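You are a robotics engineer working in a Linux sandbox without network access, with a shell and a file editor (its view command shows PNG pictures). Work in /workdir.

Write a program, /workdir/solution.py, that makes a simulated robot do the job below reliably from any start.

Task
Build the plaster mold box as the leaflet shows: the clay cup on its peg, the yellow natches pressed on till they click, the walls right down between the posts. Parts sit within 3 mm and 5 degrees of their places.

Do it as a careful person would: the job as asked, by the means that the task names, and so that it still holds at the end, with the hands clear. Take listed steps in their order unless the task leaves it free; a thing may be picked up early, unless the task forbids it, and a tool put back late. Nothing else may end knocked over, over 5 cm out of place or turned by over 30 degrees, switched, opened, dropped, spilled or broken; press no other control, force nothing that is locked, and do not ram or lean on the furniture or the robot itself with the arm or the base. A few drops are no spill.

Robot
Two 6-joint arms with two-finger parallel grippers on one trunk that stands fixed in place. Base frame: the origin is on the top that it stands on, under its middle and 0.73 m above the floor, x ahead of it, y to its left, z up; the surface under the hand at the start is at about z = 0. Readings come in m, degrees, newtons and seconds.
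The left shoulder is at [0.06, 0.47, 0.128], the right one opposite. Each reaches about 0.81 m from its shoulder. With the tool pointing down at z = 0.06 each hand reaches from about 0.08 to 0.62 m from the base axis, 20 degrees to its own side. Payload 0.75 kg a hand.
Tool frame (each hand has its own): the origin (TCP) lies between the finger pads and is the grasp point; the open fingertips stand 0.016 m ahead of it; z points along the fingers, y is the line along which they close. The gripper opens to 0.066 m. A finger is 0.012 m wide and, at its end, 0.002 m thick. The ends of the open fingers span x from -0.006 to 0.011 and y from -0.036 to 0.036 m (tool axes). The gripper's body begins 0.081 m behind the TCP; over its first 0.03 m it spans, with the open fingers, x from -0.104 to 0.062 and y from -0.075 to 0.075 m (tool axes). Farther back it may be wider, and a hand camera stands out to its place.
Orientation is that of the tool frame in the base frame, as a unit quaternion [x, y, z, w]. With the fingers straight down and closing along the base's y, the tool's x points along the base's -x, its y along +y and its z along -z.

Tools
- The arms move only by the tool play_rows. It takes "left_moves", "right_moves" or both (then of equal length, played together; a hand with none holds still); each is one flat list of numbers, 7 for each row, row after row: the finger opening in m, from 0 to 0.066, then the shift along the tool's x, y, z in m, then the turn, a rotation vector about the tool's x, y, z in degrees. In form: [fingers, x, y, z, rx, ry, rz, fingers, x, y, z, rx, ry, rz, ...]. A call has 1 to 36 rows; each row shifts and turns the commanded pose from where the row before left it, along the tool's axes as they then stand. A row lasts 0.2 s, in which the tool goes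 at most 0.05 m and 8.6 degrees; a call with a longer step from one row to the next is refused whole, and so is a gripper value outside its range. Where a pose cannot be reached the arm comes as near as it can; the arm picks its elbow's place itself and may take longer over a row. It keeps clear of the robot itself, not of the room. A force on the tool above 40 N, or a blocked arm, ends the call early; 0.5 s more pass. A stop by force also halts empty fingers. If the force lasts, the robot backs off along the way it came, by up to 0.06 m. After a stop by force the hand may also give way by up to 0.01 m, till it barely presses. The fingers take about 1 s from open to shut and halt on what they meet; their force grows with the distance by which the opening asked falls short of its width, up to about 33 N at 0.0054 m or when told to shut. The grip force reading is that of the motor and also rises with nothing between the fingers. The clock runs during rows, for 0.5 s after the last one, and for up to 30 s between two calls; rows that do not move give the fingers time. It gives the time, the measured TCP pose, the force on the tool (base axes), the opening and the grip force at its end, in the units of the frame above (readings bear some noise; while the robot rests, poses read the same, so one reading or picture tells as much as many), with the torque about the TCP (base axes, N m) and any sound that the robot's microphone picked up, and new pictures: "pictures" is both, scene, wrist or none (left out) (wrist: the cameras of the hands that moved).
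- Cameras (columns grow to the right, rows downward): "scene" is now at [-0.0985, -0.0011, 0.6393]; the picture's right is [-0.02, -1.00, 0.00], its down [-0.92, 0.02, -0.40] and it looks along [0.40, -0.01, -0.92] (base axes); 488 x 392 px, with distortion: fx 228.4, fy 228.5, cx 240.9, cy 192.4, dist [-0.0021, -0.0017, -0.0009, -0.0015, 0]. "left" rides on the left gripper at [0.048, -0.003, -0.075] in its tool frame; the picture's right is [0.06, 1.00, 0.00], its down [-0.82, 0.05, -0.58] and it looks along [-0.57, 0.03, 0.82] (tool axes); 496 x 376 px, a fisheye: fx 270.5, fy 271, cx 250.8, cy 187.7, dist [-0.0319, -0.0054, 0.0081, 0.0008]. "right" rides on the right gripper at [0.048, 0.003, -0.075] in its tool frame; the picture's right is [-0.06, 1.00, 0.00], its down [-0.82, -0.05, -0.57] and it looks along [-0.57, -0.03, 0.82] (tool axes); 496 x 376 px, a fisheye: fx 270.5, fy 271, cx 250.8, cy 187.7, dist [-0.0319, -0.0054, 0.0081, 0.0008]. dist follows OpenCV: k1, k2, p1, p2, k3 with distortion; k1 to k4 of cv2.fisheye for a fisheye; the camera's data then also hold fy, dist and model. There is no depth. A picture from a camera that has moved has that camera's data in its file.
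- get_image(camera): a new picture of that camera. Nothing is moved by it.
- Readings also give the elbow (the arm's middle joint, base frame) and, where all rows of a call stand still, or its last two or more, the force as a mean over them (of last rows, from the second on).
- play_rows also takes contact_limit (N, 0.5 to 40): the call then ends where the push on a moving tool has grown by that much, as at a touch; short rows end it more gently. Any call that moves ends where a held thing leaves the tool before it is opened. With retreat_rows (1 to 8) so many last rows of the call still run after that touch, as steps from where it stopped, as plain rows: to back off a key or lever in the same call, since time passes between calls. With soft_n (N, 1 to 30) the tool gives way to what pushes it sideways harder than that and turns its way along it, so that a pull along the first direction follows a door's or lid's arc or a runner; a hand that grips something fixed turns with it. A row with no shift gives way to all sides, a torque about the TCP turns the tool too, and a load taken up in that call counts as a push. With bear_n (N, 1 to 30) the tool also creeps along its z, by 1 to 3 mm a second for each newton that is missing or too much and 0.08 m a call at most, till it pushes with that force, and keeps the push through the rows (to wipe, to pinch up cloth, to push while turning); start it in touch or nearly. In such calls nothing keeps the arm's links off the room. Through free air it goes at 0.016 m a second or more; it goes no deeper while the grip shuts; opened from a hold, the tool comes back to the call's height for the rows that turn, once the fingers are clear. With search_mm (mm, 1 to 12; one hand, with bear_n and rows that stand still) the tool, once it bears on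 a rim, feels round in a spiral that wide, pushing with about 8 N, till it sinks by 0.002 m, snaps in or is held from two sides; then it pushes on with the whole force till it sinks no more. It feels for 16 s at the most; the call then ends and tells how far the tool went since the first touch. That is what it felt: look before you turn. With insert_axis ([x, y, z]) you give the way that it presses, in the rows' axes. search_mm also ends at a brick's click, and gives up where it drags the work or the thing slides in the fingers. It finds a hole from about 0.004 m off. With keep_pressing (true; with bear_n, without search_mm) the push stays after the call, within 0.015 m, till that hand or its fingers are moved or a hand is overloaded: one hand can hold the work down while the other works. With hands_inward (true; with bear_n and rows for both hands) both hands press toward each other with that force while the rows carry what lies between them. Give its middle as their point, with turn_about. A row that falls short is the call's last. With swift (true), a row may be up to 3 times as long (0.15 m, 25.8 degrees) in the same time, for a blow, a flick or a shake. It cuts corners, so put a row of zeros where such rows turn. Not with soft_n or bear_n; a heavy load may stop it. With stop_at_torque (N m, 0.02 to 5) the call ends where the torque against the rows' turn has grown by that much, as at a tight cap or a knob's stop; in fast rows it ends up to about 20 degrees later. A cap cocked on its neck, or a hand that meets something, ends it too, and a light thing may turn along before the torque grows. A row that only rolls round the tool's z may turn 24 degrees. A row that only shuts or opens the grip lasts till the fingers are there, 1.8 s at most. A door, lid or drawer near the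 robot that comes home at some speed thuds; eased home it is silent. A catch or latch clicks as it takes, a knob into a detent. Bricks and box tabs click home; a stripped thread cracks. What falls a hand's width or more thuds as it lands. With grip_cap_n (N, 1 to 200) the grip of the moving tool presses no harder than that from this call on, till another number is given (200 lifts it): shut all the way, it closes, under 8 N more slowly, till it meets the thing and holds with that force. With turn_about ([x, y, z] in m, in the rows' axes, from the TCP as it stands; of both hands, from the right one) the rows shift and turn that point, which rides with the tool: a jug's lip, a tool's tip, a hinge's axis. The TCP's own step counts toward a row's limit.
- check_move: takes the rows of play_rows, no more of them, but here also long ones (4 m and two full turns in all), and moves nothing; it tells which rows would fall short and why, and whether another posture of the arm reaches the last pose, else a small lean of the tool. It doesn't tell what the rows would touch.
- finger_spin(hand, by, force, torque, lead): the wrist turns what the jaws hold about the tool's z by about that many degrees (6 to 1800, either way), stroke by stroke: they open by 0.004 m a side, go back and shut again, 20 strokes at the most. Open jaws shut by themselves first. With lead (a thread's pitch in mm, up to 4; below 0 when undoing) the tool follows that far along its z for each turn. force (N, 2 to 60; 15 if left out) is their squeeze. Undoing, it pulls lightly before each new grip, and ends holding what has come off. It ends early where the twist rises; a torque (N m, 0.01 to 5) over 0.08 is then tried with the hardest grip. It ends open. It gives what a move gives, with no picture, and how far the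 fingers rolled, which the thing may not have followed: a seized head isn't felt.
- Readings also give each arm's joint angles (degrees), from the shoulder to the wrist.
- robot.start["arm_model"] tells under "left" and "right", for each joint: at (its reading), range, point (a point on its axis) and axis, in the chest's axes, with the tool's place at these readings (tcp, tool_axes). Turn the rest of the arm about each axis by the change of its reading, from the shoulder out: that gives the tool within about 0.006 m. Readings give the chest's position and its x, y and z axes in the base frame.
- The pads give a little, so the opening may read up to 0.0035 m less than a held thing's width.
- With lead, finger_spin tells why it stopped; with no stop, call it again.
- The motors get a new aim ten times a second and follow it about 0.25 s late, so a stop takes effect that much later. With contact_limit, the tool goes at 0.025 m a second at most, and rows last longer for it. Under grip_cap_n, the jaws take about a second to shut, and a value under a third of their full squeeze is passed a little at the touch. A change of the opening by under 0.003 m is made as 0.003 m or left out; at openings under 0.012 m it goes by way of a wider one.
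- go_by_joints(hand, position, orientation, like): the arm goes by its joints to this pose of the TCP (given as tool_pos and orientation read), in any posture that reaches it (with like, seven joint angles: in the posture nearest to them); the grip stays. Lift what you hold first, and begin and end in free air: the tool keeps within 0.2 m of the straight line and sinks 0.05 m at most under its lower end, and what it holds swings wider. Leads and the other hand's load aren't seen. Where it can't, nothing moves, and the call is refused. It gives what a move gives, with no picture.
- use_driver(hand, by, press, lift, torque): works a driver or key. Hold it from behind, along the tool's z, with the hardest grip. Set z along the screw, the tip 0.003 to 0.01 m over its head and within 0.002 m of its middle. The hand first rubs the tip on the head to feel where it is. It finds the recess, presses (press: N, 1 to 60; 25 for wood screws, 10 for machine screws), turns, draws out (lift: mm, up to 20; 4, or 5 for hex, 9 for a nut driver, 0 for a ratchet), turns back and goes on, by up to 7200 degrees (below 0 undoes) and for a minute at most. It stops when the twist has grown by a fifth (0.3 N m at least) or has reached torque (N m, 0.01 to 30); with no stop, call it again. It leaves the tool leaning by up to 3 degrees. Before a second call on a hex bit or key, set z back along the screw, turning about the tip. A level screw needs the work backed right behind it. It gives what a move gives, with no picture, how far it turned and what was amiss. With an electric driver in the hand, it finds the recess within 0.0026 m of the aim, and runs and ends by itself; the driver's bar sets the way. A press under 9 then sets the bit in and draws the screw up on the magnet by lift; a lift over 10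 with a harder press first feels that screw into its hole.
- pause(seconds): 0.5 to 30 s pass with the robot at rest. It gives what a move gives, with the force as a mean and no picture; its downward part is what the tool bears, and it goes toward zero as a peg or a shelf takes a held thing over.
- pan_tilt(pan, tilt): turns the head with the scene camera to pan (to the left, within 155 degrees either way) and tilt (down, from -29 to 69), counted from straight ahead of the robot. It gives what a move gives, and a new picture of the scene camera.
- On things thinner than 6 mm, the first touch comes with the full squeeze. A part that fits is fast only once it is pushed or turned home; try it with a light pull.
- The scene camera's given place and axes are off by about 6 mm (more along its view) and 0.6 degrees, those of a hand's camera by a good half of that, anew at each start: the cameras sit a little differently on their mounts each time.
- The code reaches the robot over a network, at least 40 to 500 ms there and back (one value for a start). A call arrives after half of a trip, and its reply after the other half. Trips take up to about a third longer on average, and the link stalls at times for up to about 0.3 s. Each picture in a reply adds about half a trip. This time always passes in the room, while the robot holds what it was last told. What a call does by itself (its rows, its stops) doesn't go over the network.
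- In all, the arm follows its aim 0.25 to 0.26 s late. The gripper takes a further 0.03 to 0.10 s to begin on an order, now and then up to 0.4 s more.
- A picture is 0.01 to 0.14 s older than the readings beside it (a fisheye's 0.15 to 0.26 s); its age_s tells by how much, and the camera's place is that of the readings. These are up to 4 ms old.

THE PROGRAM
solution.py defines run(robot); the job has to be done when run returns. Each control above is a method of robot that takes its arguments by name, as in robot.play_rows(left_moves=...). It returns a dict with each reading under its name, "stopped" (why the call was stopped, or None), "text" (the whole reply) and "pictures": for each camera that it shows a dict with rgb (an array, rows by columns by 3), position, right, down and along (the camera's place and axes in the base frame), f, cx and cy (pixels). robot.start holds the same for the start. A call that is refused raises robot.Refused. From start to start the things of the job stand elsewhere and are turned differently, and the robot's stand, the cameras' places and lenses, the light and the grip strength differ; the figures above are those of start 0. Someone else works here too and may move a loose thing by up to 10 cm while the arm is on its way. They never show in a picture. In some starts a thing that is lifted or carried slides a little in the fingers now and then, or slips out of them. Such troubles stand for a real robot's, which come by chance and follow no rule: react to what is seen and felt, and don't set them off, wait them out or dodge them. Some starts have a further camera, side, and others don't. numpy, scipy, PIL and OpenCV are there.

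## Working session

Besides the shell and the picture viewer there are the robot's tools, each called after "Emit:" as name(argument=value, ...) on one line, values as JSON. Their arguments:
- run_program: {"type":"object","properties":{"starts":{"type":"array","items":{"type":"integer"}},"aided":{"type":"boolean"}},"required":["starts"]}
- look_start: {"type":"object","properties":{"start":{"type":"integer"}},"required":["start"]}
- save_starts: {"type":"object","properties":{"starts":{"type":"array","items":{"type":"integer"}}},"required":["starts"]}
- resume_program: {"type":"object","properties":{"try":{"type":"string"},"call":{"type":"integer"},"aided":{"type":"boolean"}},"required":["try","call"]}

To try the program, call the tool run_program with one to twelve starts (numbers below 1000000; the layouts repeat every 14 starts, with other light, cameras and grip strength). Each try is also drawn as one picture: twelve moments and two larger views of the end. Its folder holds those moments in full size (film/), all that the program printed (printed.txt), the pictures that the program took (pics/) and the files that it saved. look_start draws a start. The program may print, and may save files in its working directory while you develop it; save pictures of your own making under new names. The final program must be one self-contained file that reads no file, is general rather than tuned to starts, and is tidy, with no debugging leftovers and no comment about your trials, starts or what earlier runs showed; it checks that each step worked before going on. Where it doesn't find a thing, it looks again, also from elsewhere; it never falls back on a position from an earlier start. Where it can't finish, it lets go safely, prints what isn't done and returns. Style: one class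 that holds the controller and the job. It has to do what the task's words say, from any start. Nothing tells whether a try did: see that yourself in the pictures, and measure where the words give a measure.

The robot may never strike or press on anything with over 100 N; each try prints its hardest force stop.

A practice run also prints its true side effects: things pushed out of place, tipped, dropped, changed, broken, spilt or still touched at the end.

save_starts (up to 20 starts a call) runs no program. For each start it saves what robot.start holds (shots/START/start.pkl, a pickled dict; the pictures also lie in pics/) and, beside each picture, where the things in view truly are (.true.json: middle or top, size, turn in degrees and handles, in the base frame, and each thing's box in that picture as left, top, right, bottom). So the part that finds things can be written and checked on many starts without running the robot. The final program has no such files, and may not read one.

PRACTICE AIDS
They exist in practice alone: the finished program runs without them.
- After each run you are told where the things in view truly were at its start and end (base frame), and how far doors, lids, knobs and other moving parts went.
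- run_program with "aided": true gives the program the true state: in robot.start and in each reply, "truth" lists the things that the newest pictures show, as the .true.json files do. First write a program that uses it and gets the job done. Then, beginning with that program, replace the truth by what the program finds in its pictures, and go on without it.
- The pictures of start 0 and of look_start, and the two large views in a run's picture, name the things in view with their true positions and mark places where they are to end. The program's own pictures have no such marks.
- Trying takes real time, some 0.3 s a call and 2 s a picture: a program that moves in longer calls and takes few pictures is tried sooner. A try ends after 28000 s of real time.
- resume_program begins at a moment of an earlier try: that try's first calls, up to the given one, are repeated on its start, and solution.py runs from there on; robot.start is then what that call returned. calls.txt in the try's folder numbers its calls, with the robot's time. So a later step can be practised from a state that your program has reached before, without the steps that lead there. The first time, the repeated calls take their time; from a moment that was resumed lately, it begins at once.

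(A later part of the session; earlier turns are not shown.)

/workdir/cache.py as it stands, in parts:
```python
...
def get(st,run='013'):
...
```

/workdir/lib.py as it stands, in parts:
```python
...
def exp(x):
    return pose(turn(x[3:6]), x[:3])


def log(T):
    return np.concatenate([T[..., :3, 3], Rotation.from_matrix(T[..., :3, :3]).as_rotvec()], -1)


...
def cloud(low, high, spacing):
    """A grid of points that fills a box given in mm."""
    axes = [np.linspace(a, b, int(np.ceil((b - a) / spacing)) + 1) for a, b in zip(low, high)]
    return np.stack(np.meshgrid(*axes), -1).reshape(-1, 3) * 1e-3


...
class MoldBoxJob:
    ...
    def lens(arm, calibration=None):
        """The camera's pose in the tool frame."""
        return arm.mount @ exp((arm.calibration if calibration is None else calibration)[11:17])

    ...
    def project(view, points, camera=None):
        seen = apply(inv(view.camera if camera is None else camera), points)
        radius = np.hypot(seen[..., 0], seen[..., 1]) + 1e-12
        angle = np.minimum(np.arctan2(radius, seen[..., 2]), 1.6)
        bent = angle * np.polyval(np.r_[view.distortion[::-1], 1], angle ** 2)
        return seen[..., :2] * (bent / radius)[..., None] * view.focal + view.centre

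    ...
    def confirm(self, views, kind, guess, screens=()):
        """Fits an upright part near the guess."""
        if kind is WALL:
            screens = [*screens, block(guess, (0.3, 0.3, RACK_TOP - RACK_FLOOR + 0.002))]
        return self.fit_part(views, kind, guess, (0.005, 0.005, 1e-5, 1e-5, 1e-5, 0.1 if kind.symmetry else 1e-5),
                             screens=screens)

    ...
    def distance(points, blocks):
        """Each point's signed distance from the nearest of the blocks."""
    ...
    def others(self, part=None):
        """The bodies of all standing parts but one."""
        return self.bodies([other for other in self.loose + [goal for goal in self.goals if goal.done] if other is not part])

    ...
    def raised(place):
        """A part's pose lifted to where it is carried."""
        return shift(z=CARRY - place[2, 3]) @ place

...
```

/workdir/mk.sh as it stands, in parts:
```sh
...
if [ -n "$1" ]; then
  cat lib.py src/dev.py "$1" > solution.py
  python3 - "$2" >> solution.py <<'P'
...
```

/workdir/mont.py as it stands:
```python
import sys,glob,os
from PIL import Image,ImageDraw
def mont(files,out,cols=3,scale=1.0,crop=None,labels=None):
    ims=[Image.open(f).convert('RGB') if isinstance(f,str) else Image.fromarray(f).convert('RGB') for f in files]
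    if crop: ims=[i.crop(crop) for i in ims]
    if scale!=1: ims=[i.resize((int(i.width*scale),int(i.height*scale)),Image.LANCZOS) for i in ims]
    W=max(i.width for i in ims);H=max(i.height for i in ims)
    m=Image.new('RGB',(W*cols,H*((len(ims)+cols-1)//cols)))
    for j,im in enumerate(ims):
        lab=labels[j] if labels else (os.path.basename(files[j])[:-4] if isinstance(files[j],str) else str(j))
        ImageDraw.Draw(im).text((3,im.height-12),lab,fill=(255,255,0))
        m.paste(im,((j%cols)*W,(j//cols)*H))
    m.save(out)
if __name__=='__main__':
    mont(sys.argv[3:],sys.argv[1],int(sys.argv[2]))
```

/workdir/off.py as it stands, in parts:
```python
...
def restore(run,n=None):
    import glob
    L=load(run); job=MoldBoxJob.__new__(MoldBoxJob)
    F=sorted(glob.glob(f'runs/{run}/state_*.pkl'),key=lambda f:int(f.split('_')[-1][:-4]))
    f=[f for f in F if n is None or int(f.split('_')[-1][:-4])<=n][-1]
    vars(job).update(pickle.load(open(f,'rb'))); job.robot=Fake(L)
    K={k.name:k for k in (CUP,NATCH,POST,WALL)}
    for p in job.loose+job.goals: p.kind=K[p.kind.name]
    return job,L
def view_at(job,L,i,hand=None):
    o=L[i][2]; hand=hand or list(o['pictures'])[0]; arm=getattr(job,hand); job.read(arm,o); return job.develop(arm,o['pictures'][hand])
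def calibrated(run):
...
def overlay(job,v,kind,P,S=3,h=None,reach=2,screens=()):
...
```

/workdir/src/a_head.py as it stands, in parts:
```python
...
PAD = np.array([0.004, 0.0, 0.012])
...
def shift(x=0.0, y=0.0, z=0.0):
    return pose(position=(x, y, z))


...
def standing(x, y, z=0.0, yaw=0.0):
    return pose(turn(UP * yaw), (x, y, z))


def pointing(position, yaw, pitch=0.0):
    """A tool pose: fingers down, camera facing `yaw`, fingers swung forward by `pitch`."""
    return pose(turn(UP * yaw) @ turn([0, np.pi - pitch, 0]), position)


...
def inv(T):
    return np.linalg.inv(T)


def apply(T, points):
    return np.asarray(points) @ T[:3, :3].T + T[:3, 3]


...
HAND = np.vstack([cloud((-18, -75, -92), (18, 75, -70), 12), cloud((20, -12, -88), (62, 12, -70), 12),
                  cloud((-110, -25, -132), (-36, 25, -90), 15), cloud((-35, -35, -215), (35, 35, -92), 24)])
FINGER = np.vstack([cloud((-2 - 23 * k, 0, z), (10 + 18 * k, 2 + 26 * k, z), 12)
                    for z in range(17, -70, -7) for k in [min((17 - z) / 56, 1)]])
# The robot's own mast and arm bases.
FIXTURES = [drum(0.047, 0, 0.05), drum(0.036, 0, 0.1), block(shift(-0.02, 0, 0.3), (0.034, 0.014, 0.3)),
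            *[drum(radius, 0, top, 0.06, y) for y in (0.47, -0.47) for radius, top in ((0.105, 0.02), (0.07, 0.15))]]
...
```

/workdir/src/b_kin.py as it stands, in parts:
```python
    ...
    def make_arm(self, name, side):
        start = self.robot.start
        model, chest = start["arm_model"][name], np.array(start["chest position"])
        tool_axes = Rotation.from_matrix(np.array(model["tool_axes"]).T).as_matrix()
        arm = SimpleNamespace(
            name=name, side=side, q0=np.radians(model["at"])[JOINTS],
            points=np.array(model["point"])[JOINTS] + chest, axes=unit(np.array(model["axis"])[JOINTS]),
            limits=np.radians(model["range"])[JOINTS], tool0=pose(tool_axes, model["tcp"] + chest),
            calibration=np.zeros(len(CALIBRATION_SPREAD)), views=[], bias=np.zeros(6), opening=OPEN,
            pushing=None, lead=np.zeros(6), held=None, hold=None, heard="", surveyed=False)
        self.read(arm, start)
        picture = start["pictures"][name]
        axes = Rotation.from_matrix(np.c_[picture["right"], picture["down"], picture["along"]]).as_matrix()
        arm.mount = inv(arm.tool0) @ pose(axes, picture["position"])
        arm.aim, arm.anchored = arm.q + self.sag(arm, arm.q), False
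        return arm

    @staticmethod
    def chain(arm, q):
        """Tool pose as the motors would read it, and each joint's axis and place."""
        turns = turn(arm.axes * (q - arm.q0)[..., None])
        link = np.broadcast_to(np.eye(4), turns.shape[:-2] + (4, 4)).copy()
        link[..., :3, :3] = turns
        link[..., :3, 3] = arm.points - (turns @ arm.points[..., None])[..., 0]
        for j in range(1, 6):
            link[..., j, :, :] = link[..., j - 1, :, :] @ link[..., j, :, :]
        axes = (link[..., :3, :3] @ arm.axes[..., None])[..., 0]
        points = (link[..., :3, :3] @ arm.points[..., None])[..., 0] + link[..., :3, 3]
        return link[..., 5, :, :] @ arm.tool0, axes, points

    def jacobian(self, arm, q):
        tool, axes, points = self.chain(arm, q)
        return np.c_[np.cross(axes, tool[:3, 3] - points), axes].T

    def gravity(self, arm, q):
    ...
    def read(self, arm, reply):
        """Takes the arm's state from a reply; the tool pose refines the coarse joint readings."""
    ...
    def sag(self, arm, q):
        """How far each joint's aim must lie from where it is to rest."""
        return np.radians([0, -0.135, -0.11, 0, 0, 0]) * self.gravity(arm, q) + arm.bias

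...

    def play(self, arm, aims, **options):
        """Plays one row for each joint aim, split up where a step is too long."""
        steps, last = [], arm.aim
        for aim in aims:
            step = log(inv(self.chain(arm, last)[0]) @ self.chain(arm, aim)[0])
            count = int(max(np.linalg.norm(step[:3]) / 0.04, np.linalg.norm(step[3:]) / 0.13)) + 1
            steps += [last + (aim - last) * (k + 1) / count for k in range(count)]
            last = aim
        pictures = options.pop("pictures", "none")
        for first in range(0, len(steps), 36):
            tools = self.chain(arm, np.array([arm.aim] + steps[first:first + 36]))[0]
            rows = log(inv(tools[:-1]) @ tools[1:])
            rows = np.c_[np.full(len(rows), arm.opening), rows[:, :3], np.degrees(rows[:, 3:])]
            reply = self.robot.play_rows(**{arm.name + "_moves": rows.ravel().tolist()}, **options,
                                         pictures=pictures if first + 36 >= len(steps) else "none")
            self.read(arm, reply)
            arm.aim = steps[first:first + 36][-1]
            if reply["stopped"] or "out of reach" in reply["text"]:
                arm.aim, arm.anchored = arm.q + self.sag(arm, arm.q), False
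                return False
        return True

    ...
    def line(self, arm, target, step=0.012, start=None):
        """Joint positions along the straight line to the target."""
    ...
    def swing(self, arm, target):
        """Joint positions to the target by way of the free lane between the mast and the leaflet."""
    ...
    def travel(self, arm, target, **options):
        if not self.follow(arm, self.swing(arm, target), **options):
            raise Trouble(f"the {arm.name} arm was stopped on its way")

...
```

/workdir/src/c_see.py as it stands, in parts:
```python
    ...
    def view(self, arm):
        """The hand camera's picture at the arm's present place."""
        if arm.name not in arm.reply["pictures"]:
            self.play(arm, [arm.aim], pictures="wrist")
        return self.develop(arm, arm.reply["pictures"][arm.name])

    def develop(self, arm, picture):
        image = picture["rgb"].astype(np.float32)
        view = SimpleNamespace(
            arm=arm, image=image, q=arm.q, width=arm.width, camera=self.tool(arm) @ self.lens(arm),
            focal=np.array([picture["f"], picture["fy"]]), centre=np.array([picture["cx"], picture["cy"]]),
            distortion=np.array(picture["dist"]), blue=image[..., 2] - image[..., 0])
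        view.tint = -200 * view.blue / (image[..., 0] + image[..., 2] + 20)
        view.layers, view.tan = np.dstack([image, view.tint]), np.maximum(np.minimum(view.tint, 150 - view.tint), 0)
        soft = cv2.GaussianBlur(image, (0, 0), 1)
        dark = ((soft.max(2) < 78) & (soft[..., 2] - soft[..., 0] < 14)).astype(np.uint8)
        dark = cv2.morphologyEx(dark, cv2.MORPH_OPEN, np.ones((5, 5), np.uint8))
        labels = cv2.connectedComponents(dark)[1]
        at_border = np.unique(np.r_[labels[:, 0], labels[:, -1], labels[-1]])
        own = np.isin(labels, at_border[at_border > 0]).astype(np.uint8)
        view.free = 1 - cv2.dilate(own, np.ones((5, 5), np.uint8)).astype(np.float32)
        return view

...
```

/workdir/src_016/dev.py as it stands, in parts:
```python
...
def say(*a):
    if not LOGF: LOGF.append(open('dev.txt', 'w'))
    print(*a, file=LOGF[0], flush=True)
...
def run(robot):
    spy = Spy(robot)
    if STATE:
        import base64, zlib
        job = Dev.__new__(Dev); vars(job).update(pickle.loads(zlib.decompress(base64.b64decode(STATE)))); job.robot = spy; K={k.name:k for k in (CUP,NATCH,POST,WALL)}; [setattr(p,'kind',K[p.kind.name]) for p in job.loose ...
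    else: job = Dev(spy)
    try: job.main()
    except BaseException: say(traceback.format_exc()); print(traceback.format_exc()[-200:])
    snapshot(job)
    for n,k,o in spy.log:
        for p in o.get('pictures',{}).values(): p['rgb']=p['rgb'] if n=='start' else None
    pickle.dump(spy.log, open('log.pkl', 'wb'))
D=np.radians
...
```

View /workdir/v/a.png

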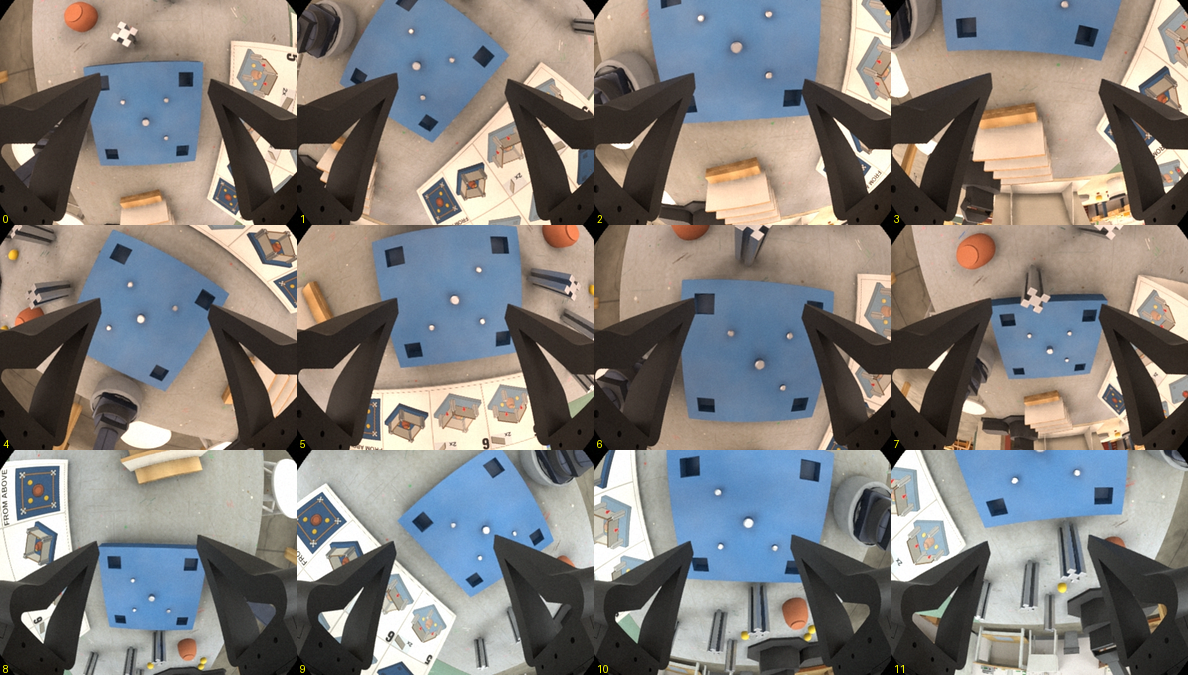

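```bash
cd /workdir && cat > t33.py <<'E'
import glob,numpy as np,cv2,os
from PIL import Image
np.set_printoptions(precision=2,suppress=True,linewidth=200)
def cast(im):
    im=cv2.GaussianBlur(im.astype(np.float32),(0,0),1.5)[::3,::3].reshape(-1,3)
    im=im[(im.min(1)>60)&(im.max(1)<245)]
    ch=np.log(im/im[:,1:2]); c=np.zeros(3)
    for r in (0.25,0.15,0.08,0.05):
        m=np.linalg.norm(ch-c,axis=1)<r; c=np.median(ch[m],0)
    b=im[(ch[:,2]-ch[:,0]-c[2]+c[0])>0.4]
    return c[[0,2]],np.median(im[m],0)[1],np.median(b,0) if len(b) else np.zeros(3)
for run in sorted(glob.glob('runs/017_*')+glob.glob('runs/013_*')):
  out=run[5:]
  for h in ('left','right'):
    F=sorted(f for f in glob.glob(run+f'/pics/*{h}.png') if '/000_' not in f)[:8]
    R=[cast(np.array(Image.open(f).convert('RGB'))) for f in F]
    c=np.array([r[0] for r in R]); g=np.array([r[1] for r in R]); b=np.median([r[2] for r in R],0)
    out+=f' | {c.mean(0)} sd{c.std(0).max():.3f} g{g.mean():.0f}±{g.std():.0f} b{(b/np.exp([c[:,0].mean(),0,c[:,1].mean()])).astype(int)}'
  print(out)
E
python3 t33.py
```

```text
013_start1 | [ 0.   -0.05] sd0.008 g185±7 b[108 157 220] | [-0.   -0.02] sd0.007 g161±5 b[ 90 132 186]
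013_start10 | [-0.06 -0.05] sd0.010 g168±3 b[ 90 132 185] | [-0.01 -0.06] sd0.010 g177±9 b[107 155 215]
013_start11 | [ 0.02 -0.05] sd0.008 g161±10 b[ 80 118 167] | [ 0.   -0.05] sd0.006 g147±11 b[ 77 114 163]
013_start12 | [ 0.   -0.08] sd0.005 g139±6 b[ 74 109 157] | [ 0.   -0.07] sd0.007 g148±10 b[ 79 117 167]
013_start2 | [ 0.   -0.04] sd0.008 g151±6 b[ 74 111 159] | [-0.01 -0.04] sd0.008 g159±5 b[ 80 120 172]
013_start3 | [-0.12  0.05] sd0.007 g175±7 b[ 92 136 194] | [-0.07  0.02] sd0.005 g156±5 b[ 85 126 177]
013_start4 | [-0.03 -0.04] sd0.012 g166±11 b[ 89 132 186] | [-0.   -0.05] sd0.010 g154±10 b[ 80 119 170]
013_start5 | [ 0.06 -0.12] sd0.008 g157±6 b[ 85 125 177] | [ 0.   -0.07] sd0.009 g158±6 b[ 86 127 179]
013_start6 | [-0.03 -0.04] sd0.008 g170±7 b[ 92 136 192] | [-0.04 -0.04] sd0.005 g138±4 b[ 72 109 155]
013_start7 | [-0.01 -0.02] sd0.006 g161±12 b[ 88 130 182] | [ 0.01 -0.01] sd0.006 g151±9 b[ 77 114 164]
013_start8 | [ 0.02 -0.08] sd0.011 g169±7 b[ 92 135 191] | [ 0.02 -0.03] sd0.009 g157±7 b[ 87 127 178]
013_start9 | [-0.02 -0.02] sd0.009 g155±7 b[ 78 117 169] | [-0.01 -0.02] sd0.009 g136±4 b[ 69 103 148]
017_start14 | [-0.01 -0.05] sd0.006 g148±7 b[ 77 114 162] | [ 0.05 -0.1 ] sd0.008 g138±6 b[ 70 105 151]
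017_start15 | [-0.   -0.05] sd0.007 g161±4 b[ 84 124 175] | [-0.   -0.02] sd0.008 g150±11 b[ 79 115 163]
017_start16 | [-0.03 -0.08] sd0.011 g170±10 b[ 90 136 191] | [-0.04 -0.07] sd0.011 g178±12 b[ 94 139 201]
017_start17 | [-0.01  0.02] sd0.007 g161±18 b[ 81 122 172] | [-0.01  0.01] sd0.004 g159±10 b[ 88 130 180]
017_start18 | [-0.04 -0.03] sd0.010 g153±5 b[ 81 120 171] | [-0.04 -0.04] sd0.009 g161±3 b[ 85 127 180]
017_start19 | [ 0.   -0.02] sd0.007 g151±6 b[ 80 119 168] | [ 0.   -0.02] sd0.007 g160±8 b[ 87 130 184]
017_start20 | [ 0.13 -0.13] sd0.008 g161±5 b[ 91 134 189] | [-0.01 -0.04] sd0.008 g177±7 b[100 147 205]
017_start21 | [-0.04 -0.01] sd0.007 g173±11 b[ 96 141 195] | [-0.03 -0.02] sd0.008 g156±9 b[ 83 122 173]
017_start22 | [-0.03 -0.08] sd0.009 g156±6 b[ 83 124 174] | [-0.   -0.07] sd0.011 g163±10 b[ 91 134 189]
017_start23 | [-0.03 -0.02] sd0.010 g152±7 b[ 82 122 173] | [-0.03 -0.04] sd0.010 g159±7 b[ 87 127 178]
017_start24 | [-0.   -0.01] sd0.010 g177±6 b[ 94 138 195] | [-0.07  0.02] sd0.008 g165±6 b[ 94 135 188]
017_start25 | [-0.02  0.  ] sd0.006 g172±5 b[ 89 132 185] | [ 0.01 -0.01] sd0.004 g140±11 b[ 70 105 152]
```

```bash
cd /workdir && python3 - <<'E'
def sub(p,a,b,c=1):
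    s=open(p).read(); assert a in s,(p,a); open(p,'w').write(s.replace(a,b) if c==0 else s.replace(a,b,c))
sub('src/c_see.py','''    def develop(self, arm, picture):
        image = picture["rgb"].astype(np.float32)
''','''    @staticmethod
    def balance(image):
        """Gains that make the table, the most common of the nearly neutral colours, a standard grey."""
        colours = image[::2, ::2].reshape(-1, 3)
        colours = colours[(colours.min(1) > 60) & (colours.max(1) < 245)]
        hues, grey = np.log(colours / colours[:, 1:2]), np.zeros(3)
        for radius in (0.3, 0.15, 0.08):
            near = np.linalg.norm(hues - grey, axis=1) < radius
            grey = np.median(hues[near], 0)
        return 160 / np.median(colours[near], 0)

    def develop(self, arm, picture):
        image = picture["rgb"].astype(np.float32)
        if arm.gain is None:
            arm.gain = self.balance(image)
        image = np.minimum(image * arm.gain, 255)
''')
sub('src/b_kin.py','heard="", surveyed=False)','heard="", surveyed=False, gain=None)')
sub('off.py','''    for p in job.loose+job.goals: p.kind=K[p.kind.name]
''','''    for p in job.loose+job.goals: p.kind=K[p.kind.name]
    for a in (job.left,job.right):
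        if getattr(a,'gain',None) is None: a.gain=job.balance(next(o['pictures'][a.name]['rgb'] for n,k,o in L[1:] if a.name in o.get('pictures',{})).astype(np.float32))
''')
E
./mk.sh e7.py; cat > t34.py <<'E'
from off import *
from mont import mont
ims=[]
for run,i in (('017_start17',57),('017_start19',91)):
    job,L=restore(run,i); v=view_at(job,L,i); ims.append(v.image.astype(np.uint8))
    for o in job.loose:
        s=job.confirm([v],o.kind,o.place,job.others(o)); print(o.kind.name,o.place[:2,3],'q %.2f s %.2f'%(s.quality,s.sight))
        if s.sight>0.7 and s.quality<0.45: ims.append(overlay(job,v,o.kind,o.place))
mont(ims,'v/a.png',4,0.8)
E
python3 t34.py; grep -l check_move e?.py; cat cache.py t20.py | head -70
```

```text
natch [0.19 0.43] q 1.00 s 1.00
natch [0.04 0.3 ] q 0.00 s 0.00
natch [0.03 0.21] q 0.00 s 0.00
post [0.25 0.15] q 0.07 s 0.92
post [0.25 0.33] q 0.00 s 0.00
post [0.33 0.34] q 0.85 s 0.83
post [0.2  0.14] q 0.00 s 0.00
natch [0.2  0.37] q 1.00 s 1.00
post [0.13 0.13] q 0.20 s 0.96
post [0.18 0.19] q 1.00 s 0.77
post [0.29 0.21] q 0.96 s 1.00
post [0.35 0.37] q 1.00 s 0.27
from off import *
import os
def get(st,run='013'):
    f=f'/tmp/cal_{run}_{st}.pkl'
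    job,L=None,load(f'{run}_start{st}')
    if os.path.exists(f):
        job=MoldBoxJob(Fake(L)); c=pickle.load(open(f,'rb')); job.board=c[0]; job.left.calibration,job.right.calibration=c[1:]
    else:
        job,L=calibrated(f'{run}_start{st}'); pickle.dump((job.board,job.left.calibration,job.right.calibration),open(f,'wb'))
    return job,L,{v.index:v for v in views(job,L)}
from cache import *
from t13 import truths,NAMES
import time,sys
rows=[]
for st in range(int(sys.argv[1]),int(sys.argv[1])+6):
    job,L,V=get(st); T=truths(L)
    B=standing(0.174,0.033 if job.board[1,3]>0.01 else -0.017,0.028); gauge=B@inv(job.board)
    for kind in (CUP,NATCH,POST,WALL):
        vs=[V[i] for i in (range(35,39) if kind is WALL else range(27,32))]
        t0=time.process_time(); G=[job.confirm(vs,kind,g) for g in job.spot(vs,kind)]; t1=time.process_time()
        for p in G:
            P=gauge@p.place
            c=[t for t in T if NAMES[t['name']] is kind]
            d=[(P[:2,3]-t['centre'][:2]) for t in c]; i=np.argmin(np.linalg.norm(d,axis=1))
            dy=np.degrees(wrap(yaw_of(P)-np.radians(c[i]['yaw']),2*np.pi/kind.symmetry)) if kind.symmetry else 0
            rows.append((st,0,kind.name,p.quality,p.sight,*(d[i]*1e3),dy,p.place,i,t1-t0))
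pickle.dump(rows,open(f'/tmp/det_{sys.argv[1]}.pkl','wb'))
```

View /workdir/v/a.png

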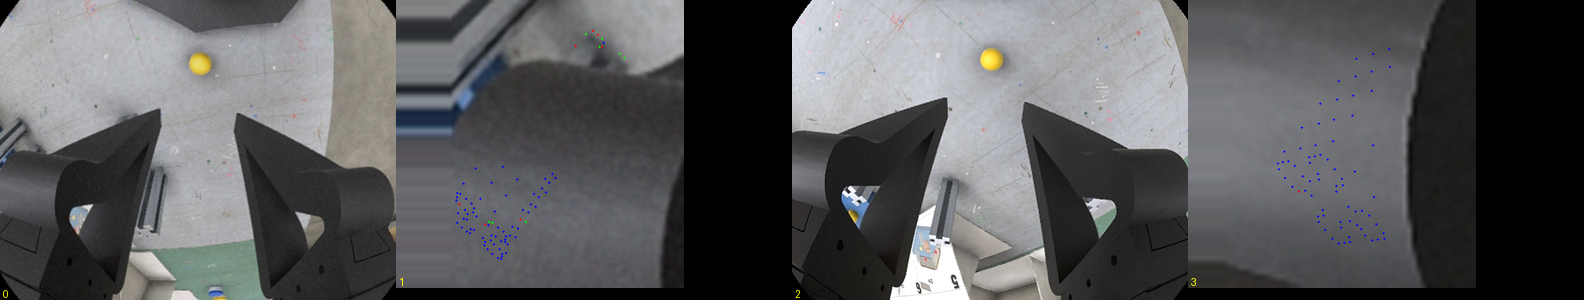

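```bash
cd /workdir && cat > t35.py <<'E'
from off import *
from mont import mont
ims=[]
for run,I in (('017_start17',(20,34,40,57)),('017_start19',(91,135,250,256))):
    job,L=restore(run,I[-1])
    for i in I:
        while not L[i][2]['pictures']: i+=1
        v=view_at(job,L,i); im=v.image.astype(np.uint8).copy(); m=np.zeros(im.shape[:2],np.uint8)
        for side in (1,-1):
            pts=cloud((-20,0,-70),(22,70,-38),10)+(0,v.width/2+0.012,0)
            px=job.project(v,pts*(1,side,1),job.lens(v.arm))
            cv2.fillConvexPoly(m,cv2.convexHull(px.astype(np.int32)),1)
        im[cv2.Canny(m*255,50,100)>0]=(255,0,0); im[cv2.Canny((v.free*255).astype(np.uint8),50,100)>0]=(0,255,0)
        ims.append(im)
mont(ims,'v/a.png',4,0.75)
E
python3 t35.py
```

```text
(no output)
```

View /workdir/v/a.png

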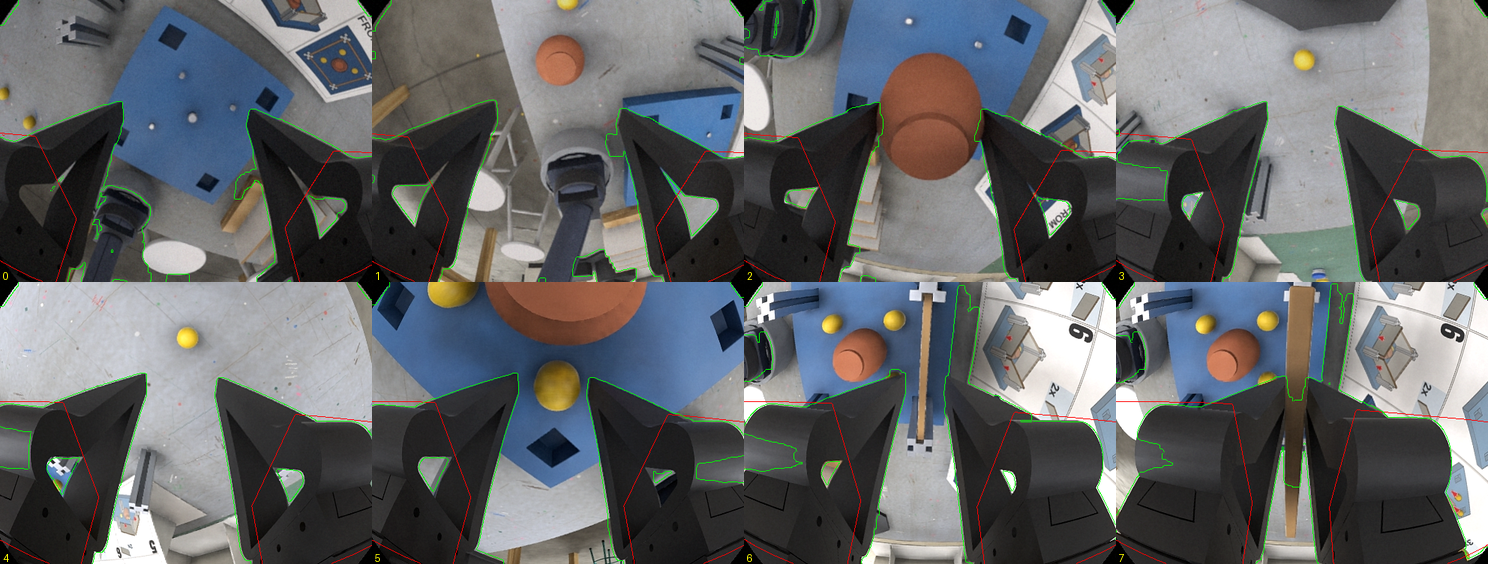

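```bash
cd /workdir && python3 - <<'E'
def sub(p,a,b,c=1):
    s=open(p).read(); assert a in s,(p,a); open(p,'w').write(s.replace(a,b) if c==0 else s.replace(a,b,c))
sub('src/c_see.py','''        view.free = 1 - cv2.dilate''','''        for side in (1, -1):
            knuckle = self.project(view, (KNUCKLE + (0, arm.width / 2, 0)) * (1, side, 1), self.lens(arm))
            cv2.fillConvexPoly(own, cv2.convexHull(knuckle.astype(np.int32)), 1)
        view.free = 1 - cv2.dilate''')
sub('src/a_head.py','''# The robot's own mast''','''KNUCKLE = cloud((-20, 12, -70), (22, 82, -38), 10)
# The robot's own mast''')
sub('src/b_kin.py','''    def play(self, arm, aims, **options):''','''    def rows(self, arm, aims):
        """The rows that take the arm's aim through these joint positions."""
        tools = self.chain(arm, np.array([arm.aim, *aims]))[0]
        steps = log(inv(tools[:-1]) @ tools[1:])
        rows = np.c_[np.full(len(steps), arm.opening), steps[:, :3], np.degrees(steps[:, 3:])]
        return {arm.name + "_moves": rows.ravel().tolist()}

    def play(self, arm, aims, **options):''')
sub('src/b_kin.py','''            tools = self.chain(arm, np.array([arm.aim] + steps[first:first + 36]))[0]
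            rows = log(inv(tools[:-1]) @ tools[1:])
            rows = np.c_[np.full(len(rows), arm.opening), rows[:, :3], np.degrees(rows[:, 3:])]
            reply = self.robot.play_rows(**{arm.name + "_moves": rows.ravel().tolist()}, **options,''','''            reply = self.robot.play_rows(**self.rows(arm, steps[first:first + 36]), **options,''')
sub('src/dev.py',"job.robot = spy;","job.robot = spy; [setattr(a,'gain',getattr(a,'gain',None)) for a in (job.left,job.right)];")
E
cat > e8.py <<'E'
class Dev(MoldBoxJob):
    def main(s):
        arm=s.left; first=0
        s.fingers(arm,0.036)
        s.travel(arm,pointing((0.12,0.3,0.14),D(-90)))
        for az in (-108,-45):
          for r in (0.125,0.14,0.155):
            for pitch in (0,-12,12):
                out=[]
                for yaw in range(-90,270,30):
                    p=np.array([0.06+r*np.cos(D(az)),0.47+r*np.sin(D(az)),0.009])
                    hold=shift(*PAD)@inv(pointing((0,0,0.009),0,D(pitch)))
                    place=standing(p[0],p[1],0,D(az+yaw))
                    m=s.merit0(arm,hold,place)
                    try:
                        path=s.swing(arm,s.raised(place)@inv(hold)); down=s.line(arm,place@inv(hold),0.03,path[-1])
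                    except Trouble: out.append('  noIK '); continue
                    path=path[::-4][::-1]+down
                    o=s.robot.check_move(**s.rows(arm,[q+s.sag(arm,q) for q in path]))
                    t=o['text']
                    import re
                    sh=re.findall(r'short by ([\d.]+) m',t)
                    if first<1 or (sh and first<3): say(list(o.keys()),t,len(path)); first+=1
                    out.append('%3d%s%3d'%(m*1e3,'|' if 'body' in t or not sh else '?',max(map(float,sh))*1e3) if sh else '%3d| ok'%(m*1e3))
                say(az,r,'%3d'%pitch,*out)
    def merit0(s,arm,hold,place):
        fingers = FINGER + (0, 0.018, 0)
        return s.distance(apply(place@inv(hold), np.r_[HAND, fingers, fingers * (1, -1, 1)]),FIXTURES).min()
E
ls runs/017_start16/state*; ./mk.sh e8.py runs/017_start16/state_84.pkl
```

```text
runs/017_start16/state_146.pkl
runs/017_start16/state_32.pkl
runs/017_start16/state_47.pkl
runs/017_start16/state_69.pkl
runs/017_start16/state_84.pkl
```

Emit:
resume_program(try="017_start16", call=84)

```text
start 16: the program ran to its end; ended at 287 s after 200 calls; force stops 0; side effects: none; picture: runs/018_start16/film.png
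truly, at the start (base frame, m): clay cup model middle [0.056, 0.183, 0.027], turned -79.0 degrees; corner post middle [0.219, 0.119, 0.049], turned -69.0 degrees; corner post middle [0.265, 0.149, 0.049], turned -76.0 degrees; corner post middle [0.268, 0.269, 0.049], turned -88.0 degrees; corner post middle [0.21, 0.362, 0.049], turned -97.0 degrees; cottle wall middle [0.194, -0.18, 0.05], turned 1.0 degrees; cottle wall middle [0.195, -0.226, 0.05], turned 1.0 degrees; cottle wall middle [0.196, -0.272, 0.05], turned 1.0 degrees; cottle wall middle [0.196, -0.318, 0.05], turned 1.0 degrees; yellow natch middle [0.205, 0.218, 0.01], turned 111.0 degrees; yellow natch middle [0.133, 0.258, 0.01], turned 105.0 degrees; mold box leaflet middle [0.408, -0.083, 0.133], turned -91.0 degrees; mold board middle [0.174, -0.017, 0.02], turned -90.0 degrees; wall rack middle [0.195, -0.249, 0.012], turned -89.0 degrees; kit box leaflet middle [0.648, 0.033, 0.133], turned 90.0 degrees
truly, at the end (base frame, m): clay cup model middle [0.174, -0.016, 0.055], turned -64.0 degrees; corner post middle [0.219, 0.119, 0.049], turned -69.0 degrees; corner post middle [0.265, 0.149, 0.049], turned -76.0 degrees; corner post middle [0.268, 0.269, 0.049], turned -88.0 degrees; corner post middle [0.21, 0.362, 0.049], turned -97.0 degrees; cottle wall middle [0.194, -0.18, 0.05], turned 1.0 degrees; cottle wall middle [0.195, -0.226, 0.05], turned 1.0 degrees; cottle wall middle [0.196, -0.272, 0.05], turned 1.0 degrees; cottle wall middle [0.196, -0.318, 0.05], turned 1.0 degrees; yellow natch middle [0.21, 0.019, 0.038], turned -117.0 degrees; yellow natch middle [0.019, 0.339, 0.01], turned 124.0 degrees; yellow natch middle [0.21, -0.053, 0.038], turned 152.0 degrees; wall rack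 middle [0.195, -0.249, 0.012], turned -89.0 degrees; mold board middle [0.174, -0.017, 0.02], turned -90.0 degrees; mold box leaflet middle [0.408, -0.083, 0.133], turned -91.0 degrees; totem leaflet middle [0.275, -0.751, 0.133], turned 0.0 degrees
```

```bash
cd /workdir && cat runs/018*/dev.txt | cut -c1-700
```

```text
['stopped', 'text', 'left hand would fall short', 'pictures'] left hand would fall short: row 6, 7, 8, 9 (row 6: the arm would meet the robot's body; short by 0.008 m and 0.0 degrees; no clear posture reaches the last pose from here) 9
['stopped', 'text', 'left hand would fall short', 'pictures'] left hand would fall short: row 5, 6, 7, 8 (row 5: the arm would meet the robot's body; short by 0.009 m and 0.0 degrees; no clear posture reaches the last pose from here) 8
['stopped', 'text', 'left hand would fall short', 'pictures'] left hand would fall short: row 5, 6, 7, 8 (row 5: the arm would meet the robot's body; short by 0.009 m and 0.0 degrees; no clear posture reaches the last pose from here) 8
-108 0.125   0 -19|  8 -11|  9   0|  9  -2|  5   0| 24 -11| 10 -19|  9 -17|  8 -32|  6   noIK  -32|  8 -17|  8
-108 0.125 -12 -19| 10  -3| 11   1| 10  12| ok   1| 17  -3| 10 -19|  9 -31|  8 -32| 26   noIK  -32|  9 -31| 12
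-108 0.125  12 -19|  8 -27|  8 -11| 27 -22|  4 -11|  9 -27| 13 -19| 10  -4|  9 -20|  6   noIK  -20|  5  -4|  8
-108 0.14   0  -4| 14   2| 12  11|  6  12| ok  11|  8   2| 13  -4| 10  -3| 14 -24| 26   noIK  -24| 27  -3| 17
-108 0.14 -12  -4| 20   8| 12  15| ok  27| ok  15| ok   8| 26  -4|  6 -16| 15 -24|  7   noIK  -24| 15 -16| 27
-108 0.14  12  -4|  6 -12| 12   0| 26  -7|  5   0|  8 -12| 22  -4| 22   7| 16 -15|  3   noIK  -15| 18   7|  5
-108 0.155   0  10| 26  16| 11  25| ok  27| ok  25| ok  16|  6  10| 27  11| 15 -13| 17   noIK  -13| 18  11| 17
-108 0.155 -12  10| 11  21| 24  29| ok  42| ok  29| ok  21| ok  10| 22  -1| 22 -17| 14   noIK  -17| 20  -1|  5
-108 0.155  12  10| 11   2| 17  15|  6   7|  9  15| 11   2| 23  10|  9  20|  8  -1| ok   noIK   -1| ok  20| 21
-45 0.125   0 -19|  5 -11|  5   0|  3  -2| 12   0|  4 -11| 27 -19|  4 -17| 26 -32| 18   noIK  -32|  3 -17|  3
-45 0.125 -12 -19|  7  -3|  5   1| 21  12| ok   1| 26  -3|  3 -19|  4 -31| 26 -32| 18   noIK  -32|  5 -31|  6
-45 0.125  12 -19|  4 -27|  3 -11| 11 -22|  7 -11|  6 -27|  5 -19|  5  -4| 28 -20| 25   noIK  -20|  3  -4| 27
-45 0.14   0  -4|  9   2| 25  11| 20  12| ok  11| 14   2| 12  -4|  6  -3|  5 -24| 12   noIK  -24|  4  -3| 13
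-45 0.14 -12  -4| 19   8| 21  15| ok  27| ok  15| 13   8| 28  -4|  4 -16|  8 -24| 23   noIK  -24| 14 -16| 20
-45 0.14  12  -4|  5 -12|  6   0| 12  -7| 27   0|  6 -12| 20  -4| 13   7|  6 -15| ok   noIK  -15| 10   7|  5
-45 0.155   0  10|  3  16| 25  25| ok  27| ok  25| 13  16|  4  10| 23  11|  9 -13| ok   noIK  -13| 24  11| 12
-45 0.155 -12  10|  8  21|  6  29| ok  42| ok  29| ok  21| 14  10| 18  -1| 17 -17|  7   noIK  -17| 19  -1| 24
-45 0.155  12  10| 20   2| 11  15| 24   7|  3  15|  8   2| 22  10|  8  20| 23  -1| ok   noIK   -1| ok  20| 26
```

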